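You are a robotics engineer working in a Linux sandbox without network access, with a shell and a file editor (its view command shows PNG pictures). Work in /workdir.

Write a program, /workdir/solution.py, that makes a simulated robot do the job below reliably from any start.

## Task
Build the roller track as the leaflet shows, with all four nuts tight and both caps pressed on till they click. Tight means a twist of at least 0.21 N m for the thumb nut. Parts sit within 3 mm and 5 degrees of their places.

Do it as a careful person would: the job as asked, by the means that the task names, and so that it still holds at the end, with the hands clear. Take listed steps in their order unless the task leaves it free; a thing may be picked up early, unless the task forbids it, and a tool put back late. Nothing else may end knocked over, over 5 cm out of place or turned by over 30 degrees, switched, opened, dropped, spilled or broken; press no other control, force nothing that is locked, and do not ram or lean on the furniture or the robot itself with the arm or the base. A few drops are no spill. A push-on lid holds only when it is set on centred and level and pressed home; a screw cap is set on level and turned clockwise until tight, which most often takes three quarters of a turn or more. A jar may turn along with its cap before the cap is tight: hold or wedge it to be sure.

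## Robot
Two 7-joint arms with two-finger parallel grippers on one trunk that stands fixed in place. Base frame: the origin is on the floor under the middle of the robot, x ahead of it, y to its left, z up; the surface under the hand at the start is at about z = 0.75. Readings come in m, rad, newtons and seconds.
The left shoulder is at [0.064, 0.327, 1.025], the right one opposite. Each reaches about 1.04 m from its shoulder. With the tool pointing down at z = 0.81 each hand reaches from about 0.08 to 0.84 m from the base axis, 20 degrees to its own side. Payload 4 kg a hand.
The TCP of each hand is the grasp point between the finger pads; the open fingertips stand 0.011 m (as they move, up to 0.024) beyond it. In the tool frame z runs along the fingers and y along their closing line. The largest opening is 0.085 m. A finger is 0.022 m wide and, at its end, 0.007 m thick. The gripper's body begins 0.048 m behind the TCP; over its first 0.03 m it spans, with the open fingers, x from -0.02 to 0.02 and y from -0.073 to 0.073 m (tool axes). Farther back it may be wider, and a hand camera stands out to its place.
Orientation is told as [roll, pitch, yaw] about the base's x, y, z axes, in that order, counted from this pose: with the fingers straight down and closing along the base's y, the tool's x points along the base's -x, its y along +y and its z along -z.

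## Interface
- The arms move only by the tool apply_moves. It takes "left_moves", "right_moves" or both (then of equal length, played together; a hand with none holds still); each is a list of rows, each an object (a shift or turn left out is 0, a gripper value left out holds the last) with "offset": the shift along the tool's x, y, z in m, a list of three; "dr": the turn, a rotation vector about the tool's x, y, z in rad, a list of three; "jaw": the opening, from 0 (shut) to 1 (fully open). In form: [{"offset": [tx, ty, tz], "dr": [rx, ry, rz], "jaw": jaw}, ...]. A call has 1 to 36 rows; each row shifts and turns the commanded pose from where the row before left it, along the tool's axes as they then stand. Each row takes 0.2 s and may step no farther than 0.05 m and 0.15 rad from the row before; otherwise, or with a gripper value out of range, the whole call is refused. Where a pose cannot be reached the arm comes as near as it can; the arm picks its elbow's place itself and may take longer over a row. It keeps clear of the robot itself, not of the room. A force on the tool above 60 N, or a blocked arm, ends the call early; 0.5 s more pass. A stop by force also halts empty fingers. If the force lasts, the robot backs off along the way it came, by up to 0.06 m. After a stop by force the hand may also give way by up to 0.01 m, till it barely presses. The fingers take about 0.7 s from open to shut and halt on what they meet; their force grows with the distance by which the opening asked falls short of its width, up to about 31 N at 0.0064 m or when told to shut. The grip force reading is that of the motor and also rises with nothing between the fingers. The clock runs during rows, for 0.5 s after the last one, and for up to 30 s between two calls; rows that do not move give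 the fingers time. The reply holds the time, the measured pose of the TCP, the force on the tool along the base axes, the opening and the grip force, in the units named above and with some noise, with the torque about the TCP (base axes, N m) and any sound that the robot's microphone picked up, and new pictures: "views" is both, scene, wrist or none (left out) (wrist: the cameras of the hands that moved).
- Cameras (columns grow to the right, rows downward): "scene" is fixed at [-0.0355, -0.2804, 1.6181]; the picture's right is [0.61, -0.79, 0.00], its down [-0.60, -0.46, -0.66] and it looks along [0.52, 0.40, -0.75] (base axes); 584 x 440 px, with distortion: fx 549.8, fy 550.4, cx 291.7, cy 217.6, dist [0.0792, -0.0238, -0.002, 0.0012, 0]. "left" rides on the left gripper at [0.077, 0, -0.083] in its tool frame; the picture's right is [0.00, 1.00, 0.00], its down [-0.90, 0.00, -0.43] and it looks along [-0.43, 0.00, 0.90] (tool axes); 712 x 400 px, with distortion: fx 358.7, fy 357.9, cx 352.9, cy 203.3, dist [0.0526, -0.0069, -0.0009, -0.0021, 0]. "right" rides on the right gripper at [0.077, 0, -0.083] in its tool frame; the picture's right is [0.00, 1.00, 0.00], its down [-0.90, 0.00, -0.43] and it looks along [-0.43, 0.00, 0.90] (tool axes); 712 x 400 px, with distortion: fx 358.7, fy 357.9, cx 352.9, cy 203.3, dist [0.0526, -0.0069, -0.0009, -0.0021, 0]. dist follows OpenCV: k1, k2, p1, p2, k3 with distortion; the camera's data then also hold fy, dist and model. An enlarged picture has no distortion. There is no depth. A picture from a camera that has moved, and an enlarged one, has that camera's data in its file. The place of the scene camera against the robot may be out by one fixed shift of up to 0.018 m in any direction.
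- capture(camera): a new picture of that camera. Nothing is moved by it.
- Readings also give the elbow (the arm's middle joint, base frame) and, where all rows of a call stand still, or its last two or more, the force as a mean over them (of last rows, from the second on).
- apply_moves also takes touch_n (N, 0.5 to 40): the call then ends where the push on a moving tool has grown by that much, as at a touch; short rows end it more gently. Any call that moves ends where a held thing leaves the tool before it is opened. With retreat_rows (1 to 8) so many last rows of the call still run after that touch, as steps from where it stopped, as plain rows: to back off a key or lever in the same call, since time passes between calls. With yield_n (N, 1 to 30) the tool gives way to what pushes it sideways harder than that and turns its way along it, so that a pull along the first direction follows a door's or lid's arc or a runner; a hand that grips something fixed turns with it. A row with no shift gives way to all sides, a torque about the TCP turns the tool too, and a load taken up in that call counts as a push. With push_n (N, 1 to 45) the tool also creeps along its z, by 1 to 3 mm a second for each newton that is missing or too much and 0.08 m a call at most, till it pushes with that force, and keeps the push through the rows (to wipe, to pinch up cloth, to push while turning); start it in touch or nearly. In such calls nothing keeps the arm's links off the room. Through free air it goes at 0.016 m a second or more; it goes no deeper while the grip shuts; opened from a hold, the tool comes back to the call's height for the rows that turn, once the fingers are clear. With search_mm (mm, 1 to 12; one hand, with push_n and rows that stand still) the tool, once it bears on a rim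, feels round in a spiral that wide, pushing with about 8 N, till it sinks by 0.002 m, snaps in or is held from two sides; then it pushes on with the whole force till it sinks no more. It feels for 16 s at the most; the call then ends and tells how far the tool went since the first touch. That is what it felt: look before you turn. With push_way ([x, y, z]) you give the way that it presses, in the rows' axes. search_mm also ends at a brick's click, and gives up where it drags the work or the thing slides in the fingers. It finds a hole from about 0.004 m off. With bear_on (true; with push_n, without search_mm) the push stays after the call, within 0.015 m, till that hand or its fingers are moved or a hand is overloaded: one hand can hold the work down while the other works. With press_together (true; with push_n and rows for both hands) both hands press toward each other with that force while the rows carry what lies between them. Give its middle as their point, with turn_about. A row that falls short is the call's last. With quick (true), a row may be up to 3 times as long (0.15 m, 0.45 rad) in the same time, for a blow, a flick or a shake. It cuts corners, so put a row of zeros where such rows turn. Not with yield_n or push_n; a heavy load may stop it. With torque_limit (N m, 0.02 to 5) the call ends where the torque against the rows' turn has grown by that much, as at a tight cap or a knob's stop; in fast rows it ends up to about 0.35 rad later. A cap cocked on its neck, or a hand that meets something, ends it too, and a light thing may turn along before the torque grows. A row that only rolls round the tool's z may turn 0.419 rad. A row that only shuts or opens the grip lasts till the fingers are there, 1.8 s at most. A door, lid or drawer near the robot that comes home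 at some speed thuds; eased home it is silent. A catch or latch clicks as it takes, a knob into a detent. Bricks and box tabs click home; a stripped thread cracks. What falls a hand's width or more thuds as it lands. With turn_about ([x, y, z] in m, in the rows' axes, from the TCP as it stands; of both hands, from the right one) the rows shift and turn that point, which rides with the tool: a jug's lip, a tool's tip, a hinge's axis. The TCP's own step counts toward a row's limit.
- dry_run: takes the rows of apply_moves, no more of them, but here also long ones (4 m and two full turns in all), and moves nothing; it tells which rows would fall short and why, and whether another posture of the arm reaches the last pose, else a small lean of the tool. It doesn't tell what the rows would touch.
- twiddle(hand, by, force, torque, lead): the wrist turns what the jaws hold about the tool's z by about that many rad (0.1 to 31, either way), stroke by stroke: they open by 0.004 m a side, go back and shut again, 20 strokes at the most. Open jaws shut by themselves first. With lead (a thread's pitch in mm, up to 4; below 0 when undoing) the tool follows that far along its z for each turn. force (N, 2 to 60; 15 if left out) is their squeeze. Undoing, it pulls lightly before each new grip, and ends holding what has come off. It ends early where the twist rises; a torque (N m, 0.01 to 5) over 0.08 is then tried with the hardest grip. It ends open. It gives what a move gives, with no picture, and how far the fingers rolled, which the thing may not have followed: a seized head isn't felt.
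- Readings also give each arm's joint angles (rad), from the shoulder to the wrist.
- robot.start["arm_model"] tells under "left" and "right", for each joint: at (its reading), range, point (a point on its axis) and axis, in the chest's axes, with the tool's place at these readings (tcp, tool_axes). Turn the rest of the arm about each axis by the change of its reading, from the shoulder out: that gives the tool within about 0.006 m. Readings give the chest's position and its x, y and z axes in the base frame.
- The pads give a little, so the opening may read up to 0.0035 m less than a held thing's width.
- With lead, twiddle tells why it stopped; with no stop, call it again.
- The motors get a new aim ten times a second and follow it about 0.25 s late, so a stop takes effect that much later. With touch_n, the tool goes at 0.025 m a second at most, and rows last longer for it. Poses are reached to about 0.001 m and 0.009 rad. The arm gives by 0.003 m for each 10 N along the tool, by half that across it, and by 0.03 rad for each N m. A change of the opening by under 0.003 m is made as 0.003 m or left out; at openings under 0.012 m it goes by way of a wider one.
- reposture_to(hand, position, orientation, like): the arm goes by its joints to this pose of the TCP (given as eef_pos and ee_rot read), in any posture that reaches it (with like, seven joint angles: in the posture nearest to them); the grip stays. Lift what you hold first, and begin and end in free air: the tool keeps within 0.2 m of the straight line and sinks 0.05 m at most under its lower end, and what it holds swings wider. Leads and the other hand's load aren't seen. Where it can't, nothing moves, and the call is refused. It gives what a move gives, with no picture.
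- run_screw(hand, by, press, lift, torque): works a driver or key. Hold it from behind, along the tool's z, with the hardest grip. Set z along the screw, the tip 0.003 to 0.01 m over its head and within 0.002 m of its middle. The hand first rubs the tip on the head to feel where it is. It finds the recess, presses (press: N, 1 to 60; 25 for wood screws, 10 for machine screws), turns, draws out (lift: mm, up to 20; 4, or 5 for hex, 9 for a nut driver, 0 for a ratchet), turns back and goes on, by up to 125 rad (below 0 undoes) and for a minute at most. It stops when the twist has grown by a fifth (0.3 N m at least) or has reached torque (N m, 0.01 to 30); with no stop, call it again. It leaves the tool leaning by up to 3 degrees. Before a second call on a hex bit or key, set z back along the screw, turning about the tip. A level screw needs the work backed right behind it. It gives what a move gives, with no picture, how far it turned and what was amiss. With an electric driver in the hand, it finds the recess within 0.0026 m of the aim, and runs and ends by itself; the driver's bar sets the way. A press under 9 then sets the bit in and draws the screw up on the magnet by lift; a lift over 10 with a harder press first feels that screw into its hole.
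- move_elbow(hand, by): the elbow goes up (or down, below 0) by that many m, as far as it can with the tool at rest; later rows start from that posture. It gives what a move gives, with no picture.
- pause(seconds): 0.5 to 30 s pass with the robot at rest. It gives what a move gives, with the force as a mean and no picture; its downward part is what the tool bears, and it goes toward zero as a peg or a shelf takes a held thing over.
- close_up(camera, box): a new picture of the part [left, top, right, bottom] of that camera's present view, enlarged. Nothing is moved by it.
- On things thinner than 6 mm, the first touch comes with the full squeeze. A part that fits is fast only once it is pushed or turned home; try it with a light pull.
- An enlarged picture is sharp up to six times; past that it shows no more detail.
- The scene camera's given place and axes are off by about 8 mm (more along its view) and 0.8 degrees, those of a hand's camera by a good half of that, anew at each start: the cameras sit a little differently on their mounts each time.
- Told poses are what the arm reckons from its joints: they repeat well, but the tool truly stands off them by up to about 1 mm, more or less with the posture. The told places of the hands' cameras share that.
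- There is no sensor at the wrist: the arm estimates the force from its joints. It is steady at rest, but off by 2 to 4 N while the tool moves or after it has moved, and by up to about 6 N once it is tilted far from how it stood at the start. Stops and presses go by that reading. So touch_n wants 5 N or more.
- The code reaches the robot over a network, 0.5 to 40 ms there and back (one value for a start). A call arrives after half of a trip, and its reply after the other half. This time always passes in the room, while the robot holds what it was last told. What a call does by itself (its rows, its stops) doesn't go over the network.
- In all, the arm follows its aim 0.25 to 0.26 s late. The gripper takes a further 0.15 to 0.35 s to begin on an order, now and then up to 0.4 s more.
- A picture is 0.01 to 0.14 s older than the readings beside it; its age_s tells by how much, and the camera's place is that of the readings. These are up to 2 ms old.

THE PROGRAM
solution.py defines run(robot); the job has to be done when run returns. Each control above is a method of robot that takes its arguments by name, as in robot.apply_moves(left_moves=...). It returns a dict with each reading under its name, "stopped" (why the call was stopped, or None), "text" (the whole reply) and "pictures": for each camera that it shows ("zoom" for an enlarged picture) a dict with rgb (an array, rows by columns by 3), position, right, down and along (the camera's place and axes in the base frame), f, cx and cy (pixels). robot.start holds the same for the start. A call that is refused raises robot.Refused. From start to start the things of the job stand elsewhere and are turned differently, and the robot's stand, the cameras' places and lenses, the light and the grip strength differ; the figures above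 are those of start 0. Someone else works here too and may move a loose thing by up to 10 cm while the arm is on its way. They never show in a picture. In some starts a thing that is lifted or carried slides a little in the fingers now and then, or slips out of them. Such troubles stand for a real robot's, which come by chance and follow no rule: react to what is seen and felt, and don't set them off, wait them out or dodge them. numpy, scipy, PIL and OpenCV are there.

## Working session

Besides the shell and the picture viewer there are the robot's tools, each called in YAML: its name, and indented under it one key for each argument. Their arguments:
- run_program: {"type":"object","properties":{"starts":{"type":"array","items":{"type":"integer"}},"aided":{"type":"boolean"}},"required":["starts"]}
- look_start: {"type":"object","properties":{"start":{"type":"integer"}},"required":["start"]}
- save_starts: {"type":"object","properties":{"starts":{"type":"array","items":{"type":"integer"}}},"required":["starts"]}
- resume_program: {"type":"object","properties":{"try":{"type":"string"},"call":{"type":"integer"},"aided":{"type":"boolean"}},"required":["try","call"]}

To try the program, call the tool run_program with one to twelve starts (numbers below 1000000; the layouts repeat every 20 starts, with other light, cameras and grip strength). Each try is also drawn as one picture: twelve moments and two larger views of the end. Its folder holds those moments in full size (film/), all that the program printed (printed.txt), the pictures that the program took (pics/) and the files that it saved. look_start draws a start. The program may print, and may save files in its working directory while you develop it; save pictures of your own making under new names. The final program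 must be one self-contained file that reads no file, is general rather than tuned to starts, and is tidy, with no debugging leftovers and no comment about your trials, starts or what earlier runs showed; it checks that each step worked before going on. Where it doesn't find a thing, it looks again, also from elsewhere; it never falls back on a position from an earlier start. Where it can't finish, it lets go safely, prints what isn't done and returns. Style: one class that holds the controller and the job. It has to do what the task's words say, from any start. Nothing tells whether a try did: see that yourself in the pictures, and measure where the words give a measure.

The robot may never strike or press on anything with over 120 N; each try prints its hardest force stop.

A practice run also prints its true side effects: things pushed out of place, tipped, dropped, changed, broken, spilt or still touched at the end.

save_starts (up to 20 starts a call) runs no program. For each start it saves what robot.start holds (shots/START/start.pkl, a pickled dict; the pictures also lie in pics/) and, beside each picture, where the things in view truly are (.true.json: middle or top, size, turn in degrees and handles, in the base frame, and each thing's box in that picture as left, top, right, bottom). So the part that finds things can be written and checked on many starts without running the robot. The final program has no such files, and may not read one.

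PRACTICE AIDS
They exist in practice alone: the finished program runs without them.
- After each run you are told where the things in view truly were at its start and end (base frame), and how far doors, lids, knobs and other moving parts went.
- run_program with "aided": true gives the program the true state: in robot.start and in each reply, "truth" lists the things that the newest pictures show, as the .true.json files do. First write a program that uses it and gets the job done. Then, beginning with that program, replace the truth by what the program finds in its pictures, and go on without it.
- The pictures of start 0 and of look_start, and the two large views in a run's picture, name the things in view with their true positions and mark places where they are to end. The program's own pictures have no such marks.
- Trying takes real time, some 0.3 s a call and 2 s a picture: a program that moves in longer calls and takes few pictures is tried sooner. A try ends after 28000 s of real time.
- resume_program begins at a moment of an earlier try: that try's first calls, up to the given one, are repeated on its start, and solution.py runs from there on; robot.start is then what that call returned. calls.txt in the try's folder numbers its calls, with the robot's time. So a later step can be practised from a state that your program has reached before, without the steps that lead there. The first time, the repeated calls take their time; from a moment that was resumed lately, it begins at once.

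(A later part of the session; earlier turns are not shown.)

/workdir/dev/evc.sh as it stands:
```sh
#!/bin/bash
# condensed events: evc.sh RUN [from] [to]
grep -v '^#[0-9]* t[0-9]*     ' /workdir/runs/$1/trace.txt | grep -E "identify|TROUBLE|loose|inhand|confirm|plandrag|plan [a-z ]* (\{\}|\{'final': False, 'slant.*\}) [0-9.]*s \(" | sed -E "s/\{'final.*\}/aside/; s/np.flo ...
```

run_program:
  starts: [139,1039,1059,1079,1099,1018,1000,1002,1007,1013,1015,1016]

```text
start 139: the program ran to its end; ended at 294 s after 154 calls; force stops 0; side effects: none; picture: runs/027_start139/film.png
truly, at the start (base frame, m): track frame middle [0.61, 0.075, 0.797], turned -90.0 degrees; steel roller middle [0.42, 0.375, 0.774], turned 0.0 degrees; steel roller middle [0.474, 0.375, 0.774], turned 0.0 degrees; steel roller middle [0.528, 0.375, 0.774], turned 0.0 degrees; steel roller middle [0.582, 0.375, 0.774], turned 0.0 degrees; steel roller middle [0.636, 0.375, 0.774], turned 0.0 degrees; steel roller middle [0.69, 0.375, 0.774], turned 0.0 degrees; guide rail middle [0.47, 0.08, 0.765], turned -90.0 degrees; guide rail middle [0.418, 0.08, 0.765], turned -90.0 degrees; end stop middle [0.524, -0.174, 0.773], turned 91.0 degrees; thumb nut middle [0.755, -0.031, 0.758], turned -67.0 degrees; thumb nut middle [0.445, -0.308, 0.766], turned -151.0 degrees; peg cap middle [0.692, -0.201, 0.766], turned -120.0 degrees; thumb nut middle [0.455, -0.12, 0.766], turned -24.0 degrees; thumb nut middle [0.395, -0.168, 0.766], turned 101.0 degrees; peg cap middle [0.593, -0.351, 0.758], turned -1.0 degrees
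truly, at the end (base frame, m): track frame middle [0.61, 0.074, 0.797], turned -90.0 degrees; steel roller middle [0.42, 0.375, 0.774], turned 0.0 degrees; steel roller middle [0.474, 0.375, 0.774], turned 0.0 degrees; steel roller middle [0.528, 0.375, 0.774], turned 0.0 degrees; steel roller middle [0.582, 0.375, 0.774], turned 0.0 degrees; steel roller middle [0.636, 0.375, 0.774], turned 0.0 degrees; steel roller middle [0.69, 0.375, 0.774], turned 0.0 degrees; guide rail middle [0.47, 0.08, 0.765], turned -90.0 degrees; guide rail middle [0.418, 0.08, 0.765], turned -90.0 degrees; end stop middle [0.524, -0.174, 0.773], turned 91.0 degrees; thumb nut middle [0.755, -0.031, 0.758], turned -67.0 degrees; thumb nut middle [0.445, -0.308, 0.766], turned -151.0 degrees; peg cap middle [0.564, -0.078, 0.836], turned 153.0 degrees; thumb nut middle [0.455, -0.12, 0.766], turned -24.0 degrees; thumb nut middle [0.395, -0.168, 0.766], turned 101.0 degrees; peg cap middle [0.654, -0.079, 0.836], turned -15.0 degrees
Not done: 6 of 6 rollers.
Not done: 2 of 2 guide rails.
Not done: 4 of 4 thumb nuts.
Not done: 1 of 1 end stops.
sim 294.4 real 522 calls 154

start 1039: the program ran to its end; ended at 294 s after 158 calls; force stops 0; side effects: none; picture: runs/027_start1039/film.png
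truly, at the start (base frame, m): track frame middle [0.61, 0.075, 0.797], turned -90.0 degrees; steel roller middle [0.42, 0.375, 0.774], turned 0.0 degrees; steel roller middle [0.474, 0.375, 0.774], turned 0.0 degrees; steel roller middle [0.528, 0.375, 0.774], turned 0.0 degrees; steel roller middle [0.582, 0.375, 0.774], turned 0.0 degrees; steel roller middle [0.636, 0.375, 0.774], turned 0.0 degrees; steel roller middle [0.69, 0.375, 0.774], turned 0.0 degrees; guide rail middle [0.47, 0.08, 0.765], turned -90.0 degrees; guide rail middle [0.418, 0.08, 0.765], turned -90.0 degrees; end stop middle [0.524, -0.174, 0.773], turned 91.0 degrees; thumb nut middle [0.755, -0.031, 0.758], turned -67.0 degrees; thumb nut middle [0.445, -0.308, 0.766], turned -151.0 degrees; peg cap middle [0.692, -0.201, 0.766], turned -120.0 degrees; thumb nut middle [0.455, -0.12, 0.766], turned -24.0 degrees; thumb nut middle [0.395, -0.168, 0.766], turned 101.0 degrees; peg cap middle [0.593, -0.351, 0.758], turned -1.0 degrees
truly, at the end (base frame, m): track frame middle [0.61, 0.075, 0.797], turned -90.0 degrees; steel roller middle [0.42, 0.375, 0.774], turned 0.0 degrees; steel roller middle [0.474, 0.375, 0.774], turned 0.0 degrees; steel roller middle [0.528, 0.375, 0.774], turned 0.0 degrees; steel roller middle [0.582, 0.375, 0.774], turned 0.0 degrees; steel roller middle [0.636, 0.375, 0.774], turned 0.0 degrees; steel roller middle [0.69, 0.375, 0.774], turned 0.0 degrees; guide rail middle [0.47, 0.08, 0.765], turned -90.0 degrees; guide rail middle [0.418, 0.08, 0.765], turned -90.0 degrees; end stop middle [0.524, -0.174, 0.773], turned 91.0 degrees; thumb nut middle [0.755, -0.031, 0.758], turned -67.0 degrees; thumb nut middle [0.445, -0.308, 0.766], turned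 -151.0 degrees; peg cap middle [0.565, -0.078, 0.836], turned 154.0 degrees; thumb nut middle [0.455, -0.12, 0.766], turned -24.0 degrees; thumb nut middle [0.395, -0.168, 0.766], turned 101.0 degrees; peg cap middle [0.655, -0.078, 0.836], turned -63.0 degrees
truly, parts that move: flat cup carton second long base flap turns from 90 (shut) to 0 (open) degrees: 0 at the start, 0 to 0 on the way, 0 at the end
Not done: 6 of 6 rollers.
Not done: 2 of 2 guide rails.
Not done: 4 of 4 thumb nuts.
Not done: 1 of 1 end stops.
sim 294.1 real 547 calls 158

start 1059: the program ran to its end; ended at 282 s after 157 calls; force stops 0; side effects: none; picture: runs/027_start1059/film.png
truly, at the start (base frame, m): track frame middle [0.61, 0.075, 0.797], turned -90.0 degrees; steel roller middle [0.42, 0.375, 0.774], turned 0.0 degrees; steel roller middle [0.474, 0.375, 0.774], turned 0.0 degrees; steel roller middle [0.528, 0.375, 0.774], turned 0.0 degrees; steel roller middle [0.582, 0.375, 0.774], turned 0.0 degrees; steel roller middle [0.636, 0.375, 0.774], turned 0.0 degrees; steel roller middle [0.69, 0.375, 0.774], turned 0.0 degrees; guide rail middle [0.47, 0.08, 0.765], turned -90.0 degrees; guide rail middle [0.418, 0.08, 0.765], turned -90.0 degrees; end stop middle [0.524, -0.174, 0.773], turned 91.0 degrees; thumb nut middle [0.755, -0.031, 0.758], turned -67.0 degrees; thumb nut middle [0.445, -0.308, 0.766], turned -151.0 degrees; peg cap middle [0.692, -0.201, 0.766], turned -120.0 degrees; thumb nut middle [0.455, -0.12, 0.766], turned -24.0 degrees; thumb nut middle [0.395, -0.168, 0.766], turned 101.0 degrees; peg cap middle [0.593, -0.351, 0.758], turned -1.0 degrees
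truly, at the end (base frame, m): track frame middle [0.608, 0.073, 0.797], turned -91.0 degrees; steel roller middle [0.42, 0.375, 0.774], turned 0.0 degrees; steel roller middle [0.474, 0.375, 0.774], turned 0.0 degrees; steel roller middle [0.528, 0.375, 0.774], turned 0.0 degrees; steel roller middle [0.582, 0.375, 0.774], turned 0.0 degrees; steel roller middle [0.636, 0.375, 0.774], turned 0.0 degrees; steel roller middle [0.69, 0.375, 0.774], turned 0.0 degrees; guide rail middle [0.47, 0.08, 0.765], turned -90.0 degrees; guide rail middle [0.418, 0.08, 0.765], turned -90.0 degrees; end stop middle [0.524, -0.174, 0.773], turned 91.0 degrees; thumb nut middle [0.755, -0.031, 0.758], turned -67.0 degrees; peg cap middle [0.561, -0.079, 0.836], turned 150.0 degrees; peg cap middle [0.651, -0.081, 0.836], turned -41.0 degrees
Not done: 6 of 6 rollers.
Not done: 2 of 2 guide rails.
Not done: 4 of 4 thumb nuts.
Not done: 1 of 1 end stops.
sim 281.7 real 509 calls 157

start 1079: the program ran to its end; ended at 305 s after 156 calls; force stops 0; side effects: none; picture: runs/027_start1079/film.png
truly, at the start (base frame, m): track frame middle [0.61, 0.075, 0.797], turned -90.0 degrees; steel roller middle [0.42, 0.375, 0.774], turned 0.0 degrees; steel roller middle [0.474, 0.375, 0.774], turned 0.0 degrees; steel roller middle [0.528, 0.375, 0.774], turned 0.0 degrees; steel roller middle [0.582, 0.375, 0.774], turned 0.0 degrees; steel roller middle [0.636, 0.375, 0.774], turned 0.0 degrees; steel roller middle [0.69, 0.375, 0.774], turned 0.0 degrees; guide rail middle [0.47, 0.08, 0.765], turned -90.0 degrees; guide rail middle [0.418, 0.08, 0.765], turned -90.0 degrees; end stop middle [0.524, -0.174, 0.773], turned 91.0 degrees; thumb nut middle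 [0.755, -0.031, 0.758], turned -67.0 degrees; thumb nut middle [0.445, -0.308, 0.766], turned -151.0 degrees; peg cap middle [0.692, -0.201, 0.766], turned -120.0 degrees; thumb nut middle [0.455, -0.12, 0.766], turned -24.0 degrees; thumb nut middle [0.395, -0.168, 0.766], turned 101.0 degrees; peg cap middle [0.593, -0.351, 0.758], turned -1.0 degrees
truly, at the end (base frame, m): track frame middle [0.61, 0.075, 0.797], turned -90.0 degrees; steel roller middle [0.42, 0.375, 0.774], turned 0.0 degrees; steel roller middle [0.474, 0.375, 0.774], turned 0.0 degrees; steel roller middle [0.528, 0.375, 0.774], turned 0.0 degrees; steel roller middle [0.582, 0.375, 0.774], turned 0.0 degrees; steel roller middle [0.636, 0.375, 0.774], turned 0.0 degrees; steel roller middle [0.69, 0.375, 0.774], turned 0.0 degrees; guide rail middle [0.47, 0.08, 0.765], turned -90.0 degrees; guide rail middle [0.418, 0.08, 0.765], turned -90.0 degrees; thumb nut middle [0.755, -0.031, 0.758], turned -67.0 degrees; thumb nut middle [0.395, -0.168, 0.766], turned 101.0 degrees; peg cap middle [0.655, -0.078, 0.836], turned -46.0 degrees
truly, parts that move: flat cup carton first short base flap turns from 90 (shut) to 0 (open) degrees: 0.1 at the start, 0.1 to 0.1 on the way, 0.1 at the end; flat cup carton second long base flap turns from 90 (shut) to 0 (open) degrees: 0 at the start, 0 to 0 on the way, 0 at the end
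Not done: 6 of 6 rollers.
Not done: 2 of 2 guide rails.
Not done: 4 of 4 thumb nuts.
Not done: 1 of 1 end stops.
sim 305.3 real 580 calls 156

start 1099: the program ran to its end; ended at 296 s after 157 calls; force stops 0; side effects: none; picture: runs/027_start1099/film.png
truly, at the start (base frame, m): track frame middle [0.61, 0.075, 0.797], turned -90.0 degrees; steel roller middle [0.42, 0.375, 0.774], turned 0.0 degrees; steel roller middle [0.474, 0.375, 0.774], turned 0.0 degrees; steel roller middle [0.528, 0.375, 0.774], turned 0.0 degrees; steel roller middle [0.582, 0.375, 0.774], turned 0.0 degrees; steel roller middle [0.636, 0.375, 0.774], turned 0.0 degrees; steel roller middle [0.69, 0.375, 0.774], turned 0.0 degrees; guide rail middle [0.47, 0.08, 0.765], turned -90.0 degrees; guide rail middle [0.418, 0.08, 0.765], turned -90.0 degrees; end stop middle [0.524, -0.174, 0.773], turned 91.0 degrees; thumb nut middle [0.755, -0.031, 0.758], turned -67.0 degrees; thumb nut middle [0.445, -0.308, 0.766], turned -151.0 degrees; peg cap middle [0.692, -0.201, 0.766], turned -120.0 degrees; thumb nut middle [0.455, -0.12, 0.766], turned -24.0 degrees; thumb nut middle [0.395, -0.168, 0.766], turned 101.0 degrees; peg cap middle [0.593, -0.351, 0.758], turned -1.0 degrees
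truly, at the end (base frame, m): track frame middle [0.61, 0.075, 0.797], turned -90.0 degrees; steel roller middle [0.42, 0.375, 0.774], turned 0.0 degrees; steel roller middle [0.474, 0.375, 0.774], turned 0.0 degrees; steel roller middle [0.528, 0.375, 0.774], turned 0.0 degrees; steel roller middle [0.582, 0.375, 0.774], turned 0.0 degrees; steel roller middle [0.636, 0.375, 0.774], turned 0.0 degrees; steel roller middle [0.69, 0.375, 0.774], turned 0.0 degrees; guide rail middle [0.47, 0.08, 0.765], turned -90.0 degrees; guide rail middle [0.418, 0.08, 0.765], turned -90.0 degrees; end stop middle [0.524, -0.174, 0.773], turned 91.0 degrees; thumb nut middle [0.755, -0.031, 0.758], turned -67.0 degrees; thumb nut middle [0.445, -0.308, 0.766], turned -151.0 degrees; peg cap middle [0.565, -0.078, 0.836], turned 149.0 degrees; thumb nut middle [0.455, -0.12, 0.766], turned -24.0 degrees; peg cap middle [0.655, -0.078, 0.836], turned -10.0 degrees
truly, parts that move: flat cup carton second long base flap turns from 90 (shut) to 0 (open) degrees: 0 at the start, 0 to 0 on the way, 0 at the end
Not done: 6 of 6 rollers.
Not done: 2 of 2 guide rails.
Not done: 4 of 4 thumb nuts.
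Not done: 1 of 1 end stops.
sim 296.0 real 525 calls 157

start 1018: the program ran to its end; ended at 861 s after 419 calls; force stops 0; side effects: none; picture: runs/027_start1018/film.png
truly, at the start (base frame, m): track frame middle [0.61, 0.075, 0.797], turned -90.0 degrees; steel roller middle [0.42, 0.375, 0.774], turned 0.0 degrees; steel roller middle [0.474, 0.375, 0.774], turned 0.0 degrees; steel roller middle [0.528, 0.375, 0.774], turned 0.0 degrees; steel roller middle [0.582, 0.375, 0.774], turned 0.0 degrees; steel roller middle [0.636, 0.375, 0.774], turned 0.0 degrees; steel roller middle [0.69, 0.375, 0.774], turned 0.0 degrees; guide rail middle [0.47, 0.08, 0.765], turned -90.0 degrees; guide rail middle [0.418, 0.08, 0.765], turned -90.0 degrees; end stop middle [0.692, -0.152, 0.773], turned -85.0 degrees; thumb nut middle [0.673, -0.205, 0.766], turned -5.0 degrees; thumb nut middle [0.43, -0.292, 0.766], turned 160.0 degrees; peg cap middle [0.745, -0.069, 0.758], turned 144.0 degrees; thumb nut middle [0.729, -0.217, 0.759], turned 26.0 degrees; thumb nut middle [0.729, -0.286, 0.759], turned -10.0 degrees; peg cap middle [0.412, -0.338, 0.758], turned -97.0 degrees
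truly, at the end (base frame, m): 
608 there is no way to grip the cap as it lies
Not done: 6 of 6 rollers.
Not done: 2 of 2 guide rails.
Not done: 3 of 4 thumb nuts.
Not done: 1 of 1 end stops.
sim 860.7 real 1260 calls 419

start 1000: the program ran to its end; ended at 1542 s after 702 calls; force stops 0; side effects: none; picture: runs/027_start1000/film.png
truly, at the start (base frame, m): track frame middle [0.51, 0.125, 0.797], turned -90.0 degrees; steel roller middle [0.32, 0.425, 0.774], turned 0.0 degrees; steel roller middle [0.374, 0.425, 0.774], turned 0.0 degrees; steel roller middle [0.428, 0.425, 0.774], turned 0.0 degrees; steel roller middle [0.482, 0.425, 0.774], turned 0.0 degrees; steel roller middle [0.536, 0.425, 0.774], turned 0.0 degrees; steel roller middle [0.59, 0.425, 0.774], turned 0.0 degrees; guide rail middle [0.37, 0.13, 0.765], turned -90.0 degrees; guide rail middle [0.318, 0.13, 0.765], turned -90.0 degrees; end stop middle [0.378, -0.102, 0.773], turned -101.0 degrees; thumb nut middle [0.363, -0.17, 0.766], turned 109.0 degrees; thumb nut middle [0.626, -0.27, 0.762], turned -45.0 degrees; peg cap middle [0.657, -0.069, 0.758], turned 140.0 degrees; thumb nut middle [0.579, -0.155, 0.766], turned 29.0 degrees; thumb nut middle [0.506, -0.291, 0.758], turned 33.0 degrees; peg cap middle [0.551, -0.252, 0.766], turned 159.0 degrees
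truly, at the end (base frame, m): track frame middle [0.51, 0.125, 0.797], turned -90.0 degrees; steel roller middle [0.32, 0.425, 0.774], turned 0.0 degrees; steel roller middle [0.374, 0.425, 0.774], turned 0.0 degrees; steel roller middle [0.428, 0.425, 0.774], turned 0.0 degrees; steel roller middle [0.482, 0.425, 0.774], turned 0.0 degrees; steel roller middle [0.536, 0.425, 0.774], turned 0.0 degrees; steel roller middle [0.59, 0.425, 0.774], turned 0.0 degrees; guide rail middle [0.37, 0.13, 0.765], turned -90.0 degrees; guide rail middle [0.318, 0.13, 0.765], turned -90.0 degrees; end stop middle [0.378, -0.102, 0.773], turned -101.0 degrees; thumb nut middle [0.425, 0.04, 0.826], turned -148.0 degrees; peg cap middle [0.465, -0.028, 0.836], turned 84.0 degrees; thumb nut middle [0.564, -0.208, 0.766], turned -34.0 degrees; peg cap middle [0.555, -0.028, 0.836], turned 110.0 degrees; marker pen middle [0.605, 0.625, 0.759], turned 7.0 degrees; new tape roll middle [0.605, 0.715, 0.774], turned -90.0 degrees
truly, parts that move: flat cup carton second long base flap turns from 90 (shut) to 0 (open) degrees: 0 at the start, 0 to 0 on the way, 0 at the end; flat cup carton first short base flap turns from 90 (shut) to 0 (open) degrees: 0.1 at the start, 0.1 to 0.1 on the way, 0.1 at the end
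668 the cap does not go into its seat
787 the cap is not in its seat
888 the cap is not in its seat
959 the cap is not where it was
1072 the cap is not where it was
1192 the cap is not where it was
1270 the cap is not where it was
Not done: 6 of 6 rollers.
Not done: 2 of 2 guide rails.
Not done: 3 of 4 thumb nuts.
Not done: 1 of 1 end stops.
sim 1541.9 real 2226 calls 702

start 1002: the program ran to its end; ended at 1354 s after 710 calls; force stops 0; side effects: none; picture: runs/027_start1002/film.png
truly, at the start (base frame, m): track frame middle [0.71, -0.025, 0.797], turned -90.0 degrees; steel roller middle [0.52, 0.275, 0.774], turned 0.0 degrees; steel roller middle [0.574, 0.275, 0.774], turned 0.0 degrees; steel roller middle [0.628, 0.275, 0.774], turned 0.0 degrees; steel roller middle [0.682, 0.275, 0.774], turned 0.0 degrees; steel roller middle [0.736, 0.275, 0.774], turned 0.0 degrees; steel roller middle [0.79, 0.275, 0.774], turned 0.0 degrees; guide rail middle [0.57, -0.02, 0.765], turned -90.0 degrees; guide rail middle [0.518, -0.02, 0.765], turned -90.0 degrees; end stop middle [0.685, -0.248, 0.773], turned -90.0 degrees; thumb nut middle [0.585, -0.252, 0.766], turned 115.0 degrees; thumb nut middle [0.69, -0.36, 0.766], turned -49.0 degrees; peg cap middle [0.702, -0.288, 0.766], turned -146.0 degrees; thumb nut middle [0.858, -0.209, 0.758], turned -102.0 degrees; thumb nut middle [0.765, -0.439, 0.758], turned -4.0 degrees; peg cap middle [0.688, -0.432, 0.758], turned 7.0 degrees
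truly, at the end (base frame, m): track frame middle [0.708, -0.026, 0.797], turned -91.0 degrees; steel roller middle [0.52, 0.275, 0.774], turned 0.0 degrees; steel roller middle [0.574, 0.275, 0.774], turned 0.0 degrees; steel roller middle [0.628, 0.275, 0.774], turned 0.0 degrees; steel roller middle [0.682, 0.275, 0.774], turned 0.0 degrees; steel roller middle [0.736, 0.275, 0.774], turned 0.0 degrees; steel roller middle [0.79, 0.275, 0.774], turned 0.0 degrees; guide rail middle [0.57, -0.02, 0.765], turned -90.0 degrees; guide rail middle [0.518, -0.02, 0.765], turned -90.0 degrees; end stop middle [0.685, -0.248, 0.773], turned -90.0 degrees; thumb nut middle [0.601, -0.253, 0.771], turned 120.0 degrees; thumb nut middle [0.622, -0.11, 0.826], turned -129.0 degrees; peg cap middle [0.661, -0.179, 0.836], turned 150.0 degrees; thumb nut middle [0.93, -0.251, 0.76], turned -112.0 degrees; thumb nut middle [0.765, -0.439, 0.758], turned -4.0 degrees; peg cap middle [0.752, -0.179, 0.838], turned -37.0 degrees
613 the cap is not where it was
762 the fingers did not close on the cap as they should
881 the left hand did not get where it was going (None)
942 the left hand did not get where it was going (None)
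997 the left hand did not get where it was going (None)
1055 the left hand did not get where it was going (None)
1116 the left hand did not get where it was going (None)
1169 the left hand did not get where it was going (None)
1227 the left hand did not get where it was going (None)
1286 the left hand did not get where it was going (None)
1344 the left hand did not get where it was going (None)
Not done: 6 of 6 rollers.
Not done: 2 of 2 guide rails.
Not done: 3 of 4 thumb nuts.
Not done: 1 of 1 end stops.
Not done: 1 of 2 caps.
sim 1353.8 real 1772 calls 710

start 1007: the program ran to its end; ended at 1511 s after 727 calls; force stops 0; side effects: none; picture: runs/027_start1007/film.png
truly, at the start (base frame, m): track frame middle [0.51, 0.025, 0.797], turned -90.0 degrees; steel roller middle [0.32, 0.325, 0.774], turned 0.0 degrees; steel roller middle [0.374, 0.325, 0.774], turned 0.0 degrees; steel roller middle [0.428, 0.325, 0.774], turned 0.0 degrees; steel roller middle [0.482, 0.325, 0.774], turned 0.0 degrees; steel roller middle [0.536, 0.325, 0.774], turned 0.0 degrees; steel roller middle [0.59, 0.325, 0.774], turned 0.0 degrees; guide rail middle [0.37, 0.03, 0.765], turned -90.0 degrees; guide rail middle [0.318, 0.03, 0.765], turned -90.0 degrees; end stop middle [0.481, -0.167, 0.773], turned 88.0 degrees; thumb nut middle [0.429, -0.28, 0.766], turned -117.0 degrees; thumb nut middle [0.282, -0.158, 0.761], turned 122.0 degrees; peg cap middle [0.657, -0.207, 0.758], turned -79.0 degrees; thumb nut middle [0.656, -0.139, 0.758], turned 10.0 degrees; thumb nut middle [0.314, -0.359, 0.766], turned -75.0 degrees; peg cap middle [0.441, -0.366, 0.766], turned 123.0 degrees
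truly, at the end (base frame, m): track frame middle [0.51, 0.025, 0.797], turned -90.0 degrees; steel roller middle [0.32, 0.325, 0.774], turned 0.0 degrees; steel roller middle [0.374, 0.325, 0.774], turned 0.0 degrees; steel roller middle [0.428, 0.325, 0.774], turned 0.0 degrees; steel roller middle [0.482, 0.325, 0.774], turned 0.0 degrees; steel roller middle [0.536, 0.325, 0.774], turned 0.0 degrees; steel roller middle [0.59, 0.325, 0.774], turned 0.0 degrees; guide rail middle [0.37, 0.03, 0.765], turned -90.0 degrees; guide rail middle [0.318, 0.03, 0.765], turned -90.0 degrees; end stop middle [0.481, -0.167, 0.773], turned 88.0 degrees; thumb nut middle [0.429, -0.28, 0.766], turned -117.0 degrees; thumb nut middle [0.425, -0.06, 0.826], turned 149.0 degrees; peg cap middle [0.767, -0.419, 0.758], turned 68.0 degrees; thumb nut middle [0.662, -0.111, 0.758], turned 93.0 degrees; thumb nut middle [0.314, -0.359, 0.766], turned -75.0 degrees; peg cap middle [0.465, -0.128, 0.838], turned -49.0 degrees
219 the thumb nut is not where it was
427 the thumb nut does not go into its seat
432 the right hand did not get where it was going (None)
550 the fingers did not close on the cap as they should
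618 the fingers met something above the cap
935 the fingers met something above the cap
978 there is no way to grip the cap as it lies
1046 there is no way to grip the cap as it lies
1113 there is no way to grip the cap as it lies
1180 there is no way to grip the cap as it lies
1243 there is no way to grip the cap as it lies
1309 there is no way to grip the cap as it lies
1376 there is no way to grip the cap as it lies
1471 there is no way to grip the cap as it lies
Not done: 6 of 6 rollers.
Not done: 2 of 2 guide rails.
Not done: 3 of 4 thumb nuts.
Not done: 1 of 1 end stops.
Not done: 2 of 2 caps.
sim 1511.1 real 2141 calls 727

start 1013: the program ran to its end; ended at 852 s after 425 calls; force stops 0; side effects: none; picture: runs/027_start1013/film.png
truly, at the start (base frame, m): track frame middle [0.56, 0.025, 0.797], turned -90.0 degrees; steel roller middle [0.37, 0.325, 0.774], turned 0.0 degrees; steel roller middle [0.424, 0.325, 0.774], turned 0.0 degrees; steel roller middle [0.478, 0.325, 0.774], turned 0.0 degrees; steel roller middle [0.532, 0.325, 0.774], turned 0.0 degrees; steel roller middle [0.586, 0.325, 0.774], turned 0.0 degrees; steel roller middle [0.64, 0.325, 0.774], turned 0.0 degrees; guide rail middle [0.42, 0.03, 0.765], turned -90.0 degrees; guide rail middle [0.368, 0.03, 0.765], turned -90.0 degrees; end stop middle [0.691, -0.25, 0.765], turned 176.0 degrees; thumb nut middle [0.455, -0.218, 0.766], turned 174.0 degrees; thumb nut middle [0.353, -0.276, 0.766], turned -136.0 degrees; peg cap middle [0.415, -0.205, 0.766], turned 78.0 degrees; thumb nut middle [0.539, -0.233, 0.766], turned 148.0 degrees; thumb nut middle [0.434, -0.391, 0.758], turned -125.0 degrees; peg cap middle [0.356, -0.359, 0.766], turned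 39.0 degrees
truly, at the end (base frame, m): track frame middle [0.56, 0.025, 0.797], turned -90.0 degrees; steel roller middle [0.37, 0.325, 0.774], turned 0.0 degrees; steel roller middle [0.424, 0.325, 0.774], turned 0.0 degrees; steel roller middle [0.478, 0.325, 0.774], turned 0.0 degrees; steel roller middle [0.532, 0.325, 0.774], turned 0.0 degrees; steel roller middle [0.586, 0.325, 0.774], turned 0.0 degrees; steel roller middle [0.64, 0.325, 0.774], turned 0.0 degrees; guide rail middle [0.42, 0.03, 0.765], turned -90.0 degrees; end stop middle [0.691, -0.25, 0.765], turned 176.0 degrees; thumb nut middle [0.475, -0.06, 0.826], turned 112.0 degrees; thumb nut middle [0.353, -0.276, 0.766], turned -136.0 degrees; peg cap middle [0.605, -0.128, 0.836], turned 178.0 degrees; thumb nut middle [0.555, -0.242, 0.766], turned -120.0 degrees; thumb nut middle [0.434, -0.391, 0.758], turned -125.0 degrees; peg cap middle [0.515, -0.128, 0.836], turned 168.0 degrees; marker pen middle [0.655, 0.525, 0.759], turned 7.0 degrees
519 the cap is not where it was
624 the cap is not where it was
Not done: 6 of 6 rollers.
Not done: 2 of 2 guide rails.
Not done: 3 of 4 thumb nuts.
Not done: 1 of 1 end stops.
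sim 851.7 real 1210 calls 425

start 1015: the program ran to its end; ended at 845 s after 415 calls; force stops 1, the hardest at 60 N; side effects: none; picture: runs/027_start1015/film.png
truly, at the start (base frame, m): track frame middle [0.61, -0.025, 0.797], turned -90.0 degrees; steel roller middle [0.42, 0.275, 0.774], turned 0.0 degrees; steel roller middle [0.474, 0.275, 0.774], turned 0.0 degrees; steel roller middle [0.528, 0.275, 0.774], turned 0.0 degrees; steel roller middle [0.582, 0.275, 0.774], turned 0.0 degrees; steel roller middle [0.636, 0.275, 0.774], turned 0.0 degrees; steel roller middle [0.69, 0.275, 0.774], turned 0.0 degrees; guide rail middle [0.47, -0.02, 0.765], turned -90.0 degrees; guide rail middle [0.417, -0.011, 0.765], turned -90.0 degrees; end stop middle [0.719, -0.342, 0.773], turned 151.0 degrees; thumb nut middle [0.607, -0.266, 0.766], turned -142.0 degrees; thumb nut middle [0.404, -0.284, 0.766], turned 162.0 degrees; peg cap middle [0.659, -0.217, 0.766], turned -16.0 degrees; thumb nut middle [0.758, -0.244, 0.758], turned 101.0 degrees; thumb nut middle [0.445, -0.411, 0.766], turned -99.0 degrees; peg cap middle [0.577, -0.382, 0.766], turned 100.0 degrees
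truly, at the end (base frame, m): track frame middle [0.61, -0.025, 0.797], turned -90.0 degrees; steel roller middle [0.42, 0.275, 0.774], turned 0.0 degrees; steel roller middle [0.474, 0.275, 0.774], turned 0.0 degrees; steel roller middle [0.528, 0.275, 0.774], turned 0.0 degrees; steel roller middle [0.582, 0.275, 0.774], turned 0.0 degrees; steel roller middle [0.636, 0.275, 0.774], turned 0.0 degrees; steel roller middle [0.69, 0.275, 0.774], turned 0.0 degrees; guide rail middle [0.47, -0.02, 0.765], turned -90.0 degrees; guide rail middle [0.417, -0.011, 0.765], turned -90.0 degrees; end stop middle [0.719, -0.342, 0.773], turned 151.0 degrees; thumb nut middle [0.621, -0.251, 0.766], turned 36.0 degrees; thumb nut middle [0.404, -0.284, 0.766], turned 162.0 degrees; peg cap middle [0.656, -0.178, 0.836], turned 55.0 degrees; thumb nut middle [0.526, -0.11, 0.826], turned 76.0 degrees; thumb nut middle [0.445, -0.411, 0.766], turned -99.0 degrees; peg cap middle [0.566, -0.178, 0.836], turned 16.0 degrees
227 the thumb nut is not where it was
Not done: 6 of 6 rollers.
Not done: 2 of 2 guide rails.
Not done: 3 of 4 thumb nuts.
Not done: 1 of 1 end stops.
sim 845.5 real 1272 calls 415

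start 1016: the program ran to its end; ended at 886 s after 434 calls; force stops 0; side effects: none; picture: runs/027_start1016/film.png
truly, at the start (base frame, m): track frame middle [0.614, -0.008, 0.797], turned -90.0 degrees; steel roller middle [0.425, 0.293, 0.774], turned 0.0 degrees; steel roller middle [0.479, 0.293, 0.774], turned 0.0 degrees; steel roller middle [0.533, 0.292, 0.774], turned 0.0 degrees; steel roller middle [0.587, 0.292, 0.774], turned 0.0 degrees; steel roller middle [0.641, 0.292, 0.774], turned 0.0 degrees; steel roller middle [0.695, 0.292, 0.774], turned 0.0 degrees; guide rail middle [0.474, -0.002, 0.765], turned -90.0 degrees; guide rail middle [0.422, -0.002, 0.765], turned -90.0 degrees; end stop middle [0.589, -0.231, 0.773], turned -90.0 degrees; thumb nut middle [0.66, -0.288, 0.766], turned 180.0 degrees; thumb nut middle [0.556, -0.381, 0.766], turned -73.0 degrees; peg cap middle [0.581, -0.293, 0.766], turned 88.0 degrees; thumb nut middle [0.461, -0.252, 0.766], turned 172.0 degrees; thumb nut middle [0.406, -0.336, 0.766], turned 95.0 degrees; peg cap middle [0.428, -0.438, 0.758], turned 172.0 degrees
truly, at the end (base frame, m): track frame middle [0.614, -0.008, 0.797], turned -90.0 degrees; steel roller middle [0.425, 0.293, 0.774], turned 0.0 degrees; steel roller middle [0.479, 0.293, 0.774], turned 0.0 degrees; steel roller middle [0.533, 0.293, 0.774], turned 0.0 degrees; steel roller middle [0.587, 0.292, 0.774], turned 0.0 degrees; steel roller middle [0.641, 0.292, 0.774], turned 0.0 degrees; steel roller middle [0.695, 0.292, 0.774], turned 0.0 degrees; guide rail middle [0.474, -0.002, 0.765], turned -90.0 degrees; guide rail middle [0.422, -0.002, 0.765], turned -90.0 degrees; end stop middle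 [0.589, -0.231, 0.773], turned -90.0 degrees; thumb nut middle [0.703, -0.298, 0.771], turned -3.0 degrees; thumb nut middle [0.556, -0.381, 0.766], turned -73.0 degrees; peg cap middle [0.568, -0.161, 0.836], turned -5.0 degrees; thumb nut middle [0.528, -0.093, 0.826], turned 137.0 degrees; thumb nut middle [0.406, -0.336, 0.766], turned 95.0 degrees; peg cap middle [0.658, -0.161, 0.836], turned -139.0 degrees
234 the fingers did not close on the thumb nut as they should
Not done: 6 of 6 rollers.
Not done: 2 of 2 guide rails.
Not done: 3 of 4 thumb nuts.
Not done: 1 of 1 end stops.
sim 885.6 real 1186 calls 434
```

```bash
cd /workdir; grep -n -B14 -A1 "TROUBLE the left hand" runs/027_start1002/trace.txt | sed -n 1,17p | cut -c1-260; echo; grep -n -B4 "TROUBLE the left hand" runs/027_start1002/trace.txt | sed -n 7,11p | cut -c1-330; echo ==1015; grep -n -i -B5 -A3 "60 N\|force stop\|stopped" runs/027_start1015/trace.txt | grep -i -B5 -A3 "force\|60 N" | cut -c1-300 | head -30
```

```text
453-#436 t857     apply r [ 0.6618 -0.1797  0.8733] [-0.    0.   -1.05] F [-1.2, -0.3, 0.6] Mz 0.2 w 0.0 q [ 0.   1.  -0.6  1.   0.5  1.3  1.6] 
454-#437 t859     apply r [ 0.6624 -0.1794  0.8695] [ 0.   -0.   -1.05] F [-4.4, -1.4, 11.4] Mz 0.09 w 0.0 q [ 0.   1.  -0.6  1.   0.5  1.3  1.6] 
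455-#438 t861     apply r [ 0.6624 -0.1795  0.8694] [ 0.01 -0.   -1.05] F [-4.0, -1.0, 14.7] Mz 0.1 w 0.0 q [ 0.   1.  -0.6  1.   0.5  1.3  1.6] 
456-#439 t863     apply r [ 0.6623 -0.1794  0.8693] [ 0.01 -0.   -1.05] F [-4.0, -1.5, 18.6] Mz 0.1 w 0.0 q [ 0.   1.  -0.6  1.   0.5  1.3  1.6] 
457-#440 t865     apply r [ 0.6623 -0.1796  0.8692] [ 0.01 -0.   -1.05] F [-4.0, -0.9, 21.1] Mz 0.1 w 0.0 q [ 0.   1.  -0.6  1.   0.5  1.2  1.6] 
458-#441 t867     apply r [ 0.6617 -0.1797  0.8679] [ 0.02 -0.   -1.05] F [-2.7, -1.2, 23.1] Mz 0.05 w 0.0 q [ 0.   0.9 -0.6  1.1  0.5  1.2  1.6] heard: snap
459-#442 t869     apply r [ 0.6594 -0.1803  0.8909] [-0.   -0.   -1.04] F [-1.5, -1.0, -0.1] Mz 0.05 w 0.0 q [ 0.   0.9 -0.6  1.   0.5  1.3  1.6] 
460-#443 t870     apply r [ 0.6597 -0.1807  0.8911] [-0.   -0.   -1.05] F [-1.4, -1.2, 0.4] Mz 0.06 w 0.0108 q [ 0.   0.9 -0.6  1.   0.5  1.3  1.6] 
461-#444 t871     apply r [ 0.6594 -0.1806  0.9162] [ 0.   -0.   -1.04] F [-1.0, -0.2, -0.3] Mz 0.06 w 0.0108 q [ 0.   0.9 -0.6  1.   0.5  1.4  1.6] 
462-#445 t872     apply r [ 0.6589 -0.1804  0.9656] [ 0.    0.   -1.04] F [-0.6, -1.3, 0.4] Mz 0.16 w 0.06 q [ 0.   0.9 -0.6  0.9  0.4  1.5  1.6] 
463-#446 t873     apply r [ 0.6595 -0.1799  0.983 ] [ 0.    0.   -1.04] F [-1.5, -0.8, -0.3] Mz 0.06 w 0.06 q [ 0.   0.9 -0.6  0.8  0.4  1.5  1.6] 
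464-#447 t876     repos r [ 0.3399 -0.4801  1.0304] [-0.    0.   -1.57] F [-0.3, 0.3, 0.2] Mz -0.03 w 0.06 q [-1.   0.1 -0.6  1.8  0.   1.2  2. ] 
465-#448 t880     apply l [ 0.6151 -0.0784  0.9124] [0. 0. 0.] F [-0.6, -0.3, -0.5] Mz -0.09 w 0.0 q [ 0.5  1.2 -0.8  0.4  0.7  1.7  2.3] 
466-#449 t881     apply l [ 0.6322 -0.0908  0.9097] [-0. -0.  0.] F [-1.2, 0.4, -0.2] Mz -0.16 w 0.0 q [ 0.6  1.3 -0.7  0.   0.7  1.8  2.5] left hand out of reach, approached as far as the arm can: row 1 (row 1: joint 4 at its end (1 is at the shoulder); short
467:#449 t881 TROUBLE the left hand did not get where it was going (None)
468-#450 t883     pause r [ 0.3404 -0.4799  1.0304] [-0.    0.   -1.57] F [-0.9, -0.2, 0.5] Mz 0.0 w 0.06 q [-1.   0.1 -0.6  1.8  0.   1.2  2. ] 
--

487-#479 t921 survey frame [ 0.7097 -0.026   0.7583] z[0. 0. 1.] x[ 1.    -0.013]  [('rolle', [0.71, 0.7, 0.59, 0.59, 0.58, 0.56]), ('guide', [0.91, 0.86]), ('thumb', [0.7, 0.69]), ('end s', [0.85]), ('cap', [])]
488-#479 t921 loose [(' nut', [0.603, -0.253, 0.772], 0.0)]
489-#480 t940     apply l [ 0.6161 -0.0778  0.915 ] [ 0. -0. -0.] F [-0.8, -1.1, -1.5] Mz -0.15 w 0.0 q [ 0.5  1.2 -0.9  0.4  0.9  1.7  2.3] 
490-#481 t942     apply l [ 0.6321 -0.0909  0.9115] [ 0.   -0.01 -0.  ] F [-0.9, 0.0, -1.0] Mz -0.21 w 0.0 q [ 0.6  1.3 -0.9  0.   0.9  1.8  2.5] left hand out of reach, approached as far as the arm can: row 1 (row 1: joint 4 at its end (1 is at the shoulder); short by 0.008 m and 0.0 rad)
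491:#481 t942 TROUBLE the left hand did not get where it was going (None)
==1015
14-#24 t32     apply r [ 0.6087 -0.025   0.8705] [-0.    0.   -1.06] F [0.2, -0.8, 1.3] Mz -0.05 w 0.0851 q [ 0.2  1.  -0.7  1.   0.6  1.3  1.2] 
15-#26 t37     apply r [ 0.6084 -0.0251  0.894 ] [0.   0.   2.08] F [-0.5, 0.4, 1.3] Mz -0.09 w 0.0851 q [ 0.5  0.9 -0.1  1.   0.1  1.3 -1.6] 
16-#27 t38     apply r [ 0.6096 -0.0249  0.8708] [ 0.   -0.    2.08] F [-0.6, 0.9, 2.0] Mz -0.11 w 0.0851 q [ 0.5  0.9 -0.1  1.   0.1  1.2 -1.6] 
17-#29 t40     apply r [ 0.6093 -0.0251  0.8702] [0.   0.   2.08] F [-0.4, 0.8, 1.7] Mz -0.11 w 0.0 q [ 0.5  0.9 -0.1  1.   0.1  1.2 -1.6] 
18-#30 t41     apply r [ 0.6102 -0.0244  0.8088] [-0.   -0.    2.08] F [0.2, 0.3, 1.4] Mz -0.02 w 0.0 q [ 0.5  1.  -0.1  1.1  0.1  1.1 -1.6] 
19:#31 t43     apply r [ 0.6093 -0.0251  0.7822] [-0.    0.    2.08] F [0.1, -0.2, 2.0] Mz -0.01 w 0.0 q [ 0.5  1.  -0.1  1.1  0.1  1.  -1.6] stopped in row 8 (right hand): the force on the tool changed by as much as was asked; the commanded pose now lies on the row's line, as far along as the tool 
20-#32 t45     apply r [ 0.6093 -0.0251  0.7822] [-0.    0.    2.08] F [-2.5, -1.4, 8.7] Mz -0.01 w 0.0 q [ 0.5  1.  -0.1  1.1  0.1  1.  -1.6] 
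21-#33 t46     apply r [ 0.6098 -0.0252  0.8668] [0.   0.   2.08] F [1.3, -0.5, -0.3] Mz -0.14 w 0.0 q [ 0.5  0.9 -0.   1.   0.   1.2 -1.6] 
22-#33 t46 calib right [-1.  -0.8 -3.6] [-9.4 -3.5  9. ] sup 0.71 frame [ 0.6096 -0.0261  0.7585] z[0. 0. 1.] x[ 1. -0.] 
--
164-#198 t396     apply r [ 0.7556 -0.2471  0.7969] [ 0.    0.18 -2.24] F [1.7, -0.3, -0.5] Mz 0.02 w 0.0281 q [-0.1  1.1 -0.3  0.9  0.2  1.1  0.8] 
165-#199 t399     apply r [ 0.5215 -0.1119  0.9032] [ 0.    0.18 -2.62] F [0.7, 0.5, 1.5] Mz -0.03 w 0.0281 q [ 0.3  0.5 -0.2  1.7  0.2  0.8 -0. ] 
166-#200 t400     apply r [ 0.5227 -0.1123  0.8638] [ 0.    0.18 -2.62] F [0.7, -0.2, 0.7] Mz -0.01 w 0.0281 q [ 0.3  0.6 -0.2  1.7  0.2  0.7 -0.1] 
167-#201 t400 inhand sup [0.75 0.44 0.76 0.76 0.38 0.23 0.22] [ 0.5  1.2 -0.8] [2. 0. 0.] thumb nut [ 0.5259 -0.1119  0.8449] z[ 0. -0.  1.] x[-0.865 -0.502] 
168-#202 t400 track sup 0.94 [0.5 0.3 0. ] yaw 0.5 
169:#203 t402     apply r [ 0.5215 -0.112   0.8452] [ 0.    0.18 -2.62] F [2.1, 0.1, 2.4] Mz -0.01 w 0.0281 q [ 0.3  0.6 -0.2  1.8  0.2  0.6 -0.1] stopped in row 6 (right hand): the force on the tool changed by as much as was asked; the commanded pose now lies on the row's line, as far along as the 
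170-#204 t419     apply r [ 0.5214 -0.1122  0.8448] [ 0.    0.19 -2.63] F [2.6, 5.9, 9.7] Mz -0.01 w 0.0277 q [ 0.3  0.6 -0.2  1.8  0.2  0.6 -0.1] the right tool went since the first touch: [-0.0001, -0.0001, -0.0003]
171-#205 t421     apply r [ 0.5214 -0.1122  0.8448] [ 0.    0.19 -2.63] F [0.7, 0.5, 1.6] Mz 0.0 w 0.0517 q [ 0.3  0.6 -0.2  1.8  0.2  0.6 -0.1] 
172-#206 t422     apply r [ 0.5188 -0.1165  0.864 ] [ 0.    0.18 -2.62] F [1.2, -1.1, 0.2] Mz 0.05 w 0.0517 q [ 0.3  0.6 -0.2  1.8  0.2  0.6 -0.1] 
--
230-#264 t534     apply r [ 0.6925 -0.2306  0.7851] [ 0.01  0.53 -1.01] F [1.2, -0.7, 1.3] Mz -0.02 w 0.0274 q [-0.2  1.4 -0.7  0.5  0.3  1.6  2. ] 
231-#265 t536     apply r [ 0.6926 -0.2307  0.7853] [ 0.01  0.53 -1.01] F [1.5, -0.6, 1.5] Mz -0.02 w 0.0156 q [-0.2  1.4 -0.7  0.5  0.3  1.6  2. ] 
232-#266 t537     apply r [ 0.6923 -0.231   0.8058] [ 0.01  0.52 -1.01] F [0.3, -1.4, -1.0] Mz -0.18 w 0.0156 q [-0.2  1.4 -0.7  0.5  0.2  1.7  2. ] 
233-#267 t543     apply r [ 0.55   -0.2837  0.9033] [-0.02 -0.7   2.61] F [0.9, -0.8, 2.3] Mz -0.1 w 0.0156 q [-0.2  1.1 -0.3  0.8 -0.1  1.9 -0.6] 
234-#268 t544     apply r [ 0.5506 -0.2832  0.8065] [ 0.   -0.75  2.62] F [0.3, -1.4, 2.7] Mz -0.13 w 0.0156 q [-0.2  1.2 -0.3  0.8 -0.1  1.8 -0.5] 
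235:#269 t546     apply r [ 0.5496 -0.2848  0.784 ] [ 0.   -0.74  2.62] F [-0.3, -0.3, 3.0] Mz -0.01 w 0.0156 q [-0.2  1.3 -0.3  0.8 -0.1  1.7 -0.5] stopped in row 10 (right hand): the force on the tool changed by as much as was asked; the commanded pose now lies on the row's line, as far along as t
236-#270 t548     apply r [ 0.5496 -0.2848  0.7839] [ 0.   -0.74  2.62] F [0.3, -0.3, 2.4] Mz -0.01 w 0.027 q [-0.2  1.3 -0.3  0.8 -0.1  1.7 -0.5] 
237-#271 t548     apply r [ 0.5497 -0.2851  0.8088] [ 0.   -0.74  2.62] F [0.7, -0.8, 1.0] Mz -0.13 w 0.027 q [-0.2  1.2 -0.3  0.8 -0.1  1.8 -0.5] 
238-#272 t550     apply r [ 0.5501 -0.2849  0.8585] [-0.   -0.74  2.62] F [-0.7, -0.4, 1.3] Mz -0.17 w 0.06 q [-0.2  1.2 -0.3  0.8 -0.1  1.8 -0.5] 
--
```

```bash
cd /workdir && dev/evc.sh 027_start1007 230 560 | cut -c1-140
```

```text
#242 t470 loose [ nut, [0.662, -0.111, 0.759], -1.0]
#242 t470 plan thumb nut {} left, 0.1, pick, [14., 0., -0.], place, [135., 0., 0.], grip, [ 0. , 0. , 19.4], 0.011
#245 t494 identify sup 0.90 [0.74 0.77 0.8 ] thumb nut [ 0.3147 -0.1891 0.7661] z[ 0. -0. 1.]
#245 t494 plan thumb nut {} left, 0.06, pick, [15., 0., 0.], place, [135., 0., 0.], grip, [-0. , -0. , 19.4], 0.011
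#253 t507 inhand sup [0.77 0.47 0.79 0.79 0.79 0.79 0.18] [ 0.8 -0.3 -0. ] [-1. 0. 0.] thumb nut [ 0.4265 -0.0612 0.8432] z[ 0. -0.01 1. ]
#261 t530 confirm True sup 0.89 [0. 0. 0.3] thumb nut [ 0.4253 -0.0611 0.8263] z[-0. 0.01 1. ]
#261 t530 plan cap {} right, 1.04, pick, [-55., -0., -0.], place, [-150., -0., 0.], grip, [ 0., 0., 20.], 0.011
#266 t544 identify sup 0.82 [0.71 0.73 0.71 0.84] cap [ 0.6579 -0.2074 0.7587] z[-0. 0. 1.]
#266 t544 plan cap {} right, 0.89, pick, [-56., -0., -0.], place, [-150., -0., 0.], grip, [ 0., -0., 20.], 0.011
#270 t550 TROUBLE the fingers did not close on the cap as they should
#301 t587 loose [ nut, [0.662, -0.111, 0.757], -1.0]
#301 t587 plan cap {} right, 1.88, pick, [-62., 0., -0.], place, [-150., -0., 0.], grip, [ 0., 0., 20.], 0.011
#305 t613 identify sup 0.84 [0.71 0.73 0.77 0.86] cap [ 0.7498 -0.2478 0.7578] z[0. 0. 1.]
#305 t613 plan cap {} right, 1.76, pick, [-58., -0., 0.], place, [-150., -0., 0.], grip, [-0., -0., 20.], 0.011
#308 t618 TROUBLE the fingers met something above the cap
#339 t654 loose [ nut, [0.662, -0.111, 0.758], -1.0]
#339 t654 plan cap {} right, 1.97, pick, [-134., 0., -0.], place, [-150., -0., 0.], grip, [ 0., 0., 20.], 0.011
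#343 t680 identify sup 0.80 [0.69 0.73 0.74 0.78] cap [ 0.7497 -0.2482 0.7583] z[0. 0. 1.]
#343 t680 plan cap {} right, 1.78, pick, [-150., 5., -9.], place, [-150., 5., -9.], grip, [ 0., -0., 20.], 0.011
#346 t684 identify sup 0.82 [0.71 0.75 0.75 0.79] cap [ 0.7496 -0.2481 0.7586] z[ 0. -0. 1.]
#346 t684 plan cap {} right, 1.76, pick, [-146., 6., -8.], place, [-150., 5., -9.], grip, [ 0., -0., 20.], 0.011
#356 t706 TROUBLE INJECTED drop of cap
#387 t754 loose [ nut, [0.662, -0.111, 0.758], -1.0]
#387 t754 plan cap {} right, 0.24, pick, [-85., -0., 0.], place, [-150., -0., 0.], grip, [ 0., 0., 20.], 0.011
#391 t777 identify sup 0.80 [0.75 0.69 0.69 0.81] cap [ 0.4417 -0.3657 0.7677] z[0. 0. 1.]
#391 t777 plan cap {} right, 0.07, pick, [-95., -0., 0.], place, [-150., -0., 0.], grip, [-0., 0., 20.], 0.011
#400 t790 TROUBLE INJECTED drop of cap
#431 t828 loose [ nut, [0.662, -0.111, 0.758], -1.0, cap, [0.768, -0.42, 0.758], -0.0, cap, [0.476, -0.447, 0.759], -0.0]
#431 t828 plan cap {} left, 4.42, pick, [ 80., -49., 8.], place, [ 45., 28., -28.], grip, [-4. , -0. , 23.3], 0.011
#431 t828 plan cap aside left, 3.77, pick, [ 80., -49., 8.], place, [ 0., -0., -23.], grip, [-4. , 0. , 23.3], 0.011
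#434 t852 identify sup 0.80 [0.73 0.72 0.66 0.81] cap [ 0.4772 -0.4465 0.7599] z[ 0.28 0.96 -0. ]
#434 t852 plan cap {} left, 4.89, pick, [ 66., -51., 4.], place, [ 45., 28., -28.], grip, [-7.7, 0. , 26.4], 0.011
#434 t852 plan cap aside right, 3.93, pick, [-107., -38., 11.], place, [-90., 33., -0.], grip, [ 2.8, 0. , 23.2], 0.011
#439 t863 identify sup 0.74 [0.65 0.6 0.68 0.74] cap [ 0.4766 -0.4466 0.7579] z[ 0.27 0.96 -0. ]
#439 t863 plan cap {} left, 4.98, pick, [ 74., -48., 13.], place, [ 45., 28., -28.], grip, [-4. , -0. , 23.3], 0.011
#439 t863 plan cap aside right, 3.64, pick, [-106., -39., 11.], place, [-90., 33., -0.], grip, [ 2.8, -0. , 23.2], 0.011
#451 t884 identify sup 0.88 [0.85] cap [ 0.5157 -0.2572 0.768 ] z[0. 0. 1.]
#451 t884 plan cap {} right, 0.11, pick, [-75., -0., -0.], place, [-150., -0., 0.], grip, [ 0., -0., 20.], 0.011
#454 t887 identify sup 0.84 [0.8 0.77] cap [ 0.5158 -0.2574 0.7645] z[-0. -0. 1.]
#454 t887 plan cap {} right, 0.06, pick, [-80., 0., -0.], place, [-150., -0., 0.], grip, [ 0., -0., 20.], 0.011
#462 t899 inhand sup [0.62 0.43 0.64 0.66 0.64 0.58 0.44] [ 1.1 0.8 -0.6] [ 2. 2. -0.] cap [ 0.4663 -0.1298 0.8576] z[ 0. -0. 1.]
#470 t915 confirm True sup 0.88 [1.1 0.2 0.1] cap [ 0.4663 -0.1287 0.839 ] z[0. 0. 1.]
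#470 t915 plan cap aside right, 5.57, pick, [159., -25., -21.], place, [135., 30., 30.], grip, [-4. , -0. , 26.9], 0.011
#470 t915 plan cap aside right, 5.32, pick, [154., -4., -9.], place, [-180., -0., -10.], grip, [ 0., 0., 20.], 0.011
#473 t924 identify sup 0.80 [0.83 0.81 0.84 0.45] cap [ 0.7675 -0.4194 0.7589] z[-0.92 0.39 -0. ]
#473 t924 plan cap aside right, 5.51, pick, [161., -24., -23.], place, [135., 30., 30.], grip, [-4. , -0. , 26.9], 0.011
#473 t924 plan cap aside right, 5.28, pick, [157., -4., -9.], place, [-180., -0., -10.], grip, [ 0., 0., 20.], 0.011
#476 t935 TROUBLE the fingers met something above the cap
#507 t978 loose [ nut, [0.662, -0.111, 0.758], -1.0, cap, [0.768, -0.42, 0.758], -0.0]
#507 t978 TROUBLE there is no way to grip the cap as it lies
#537 t1046 loose [ nut, [0.662, -0.112, 0.759], -1.0, cap, [0.766, -0.418, 0.762], -0.0]
#537 t1046 TROUBLE there is no way to grip the cap as it lies
```

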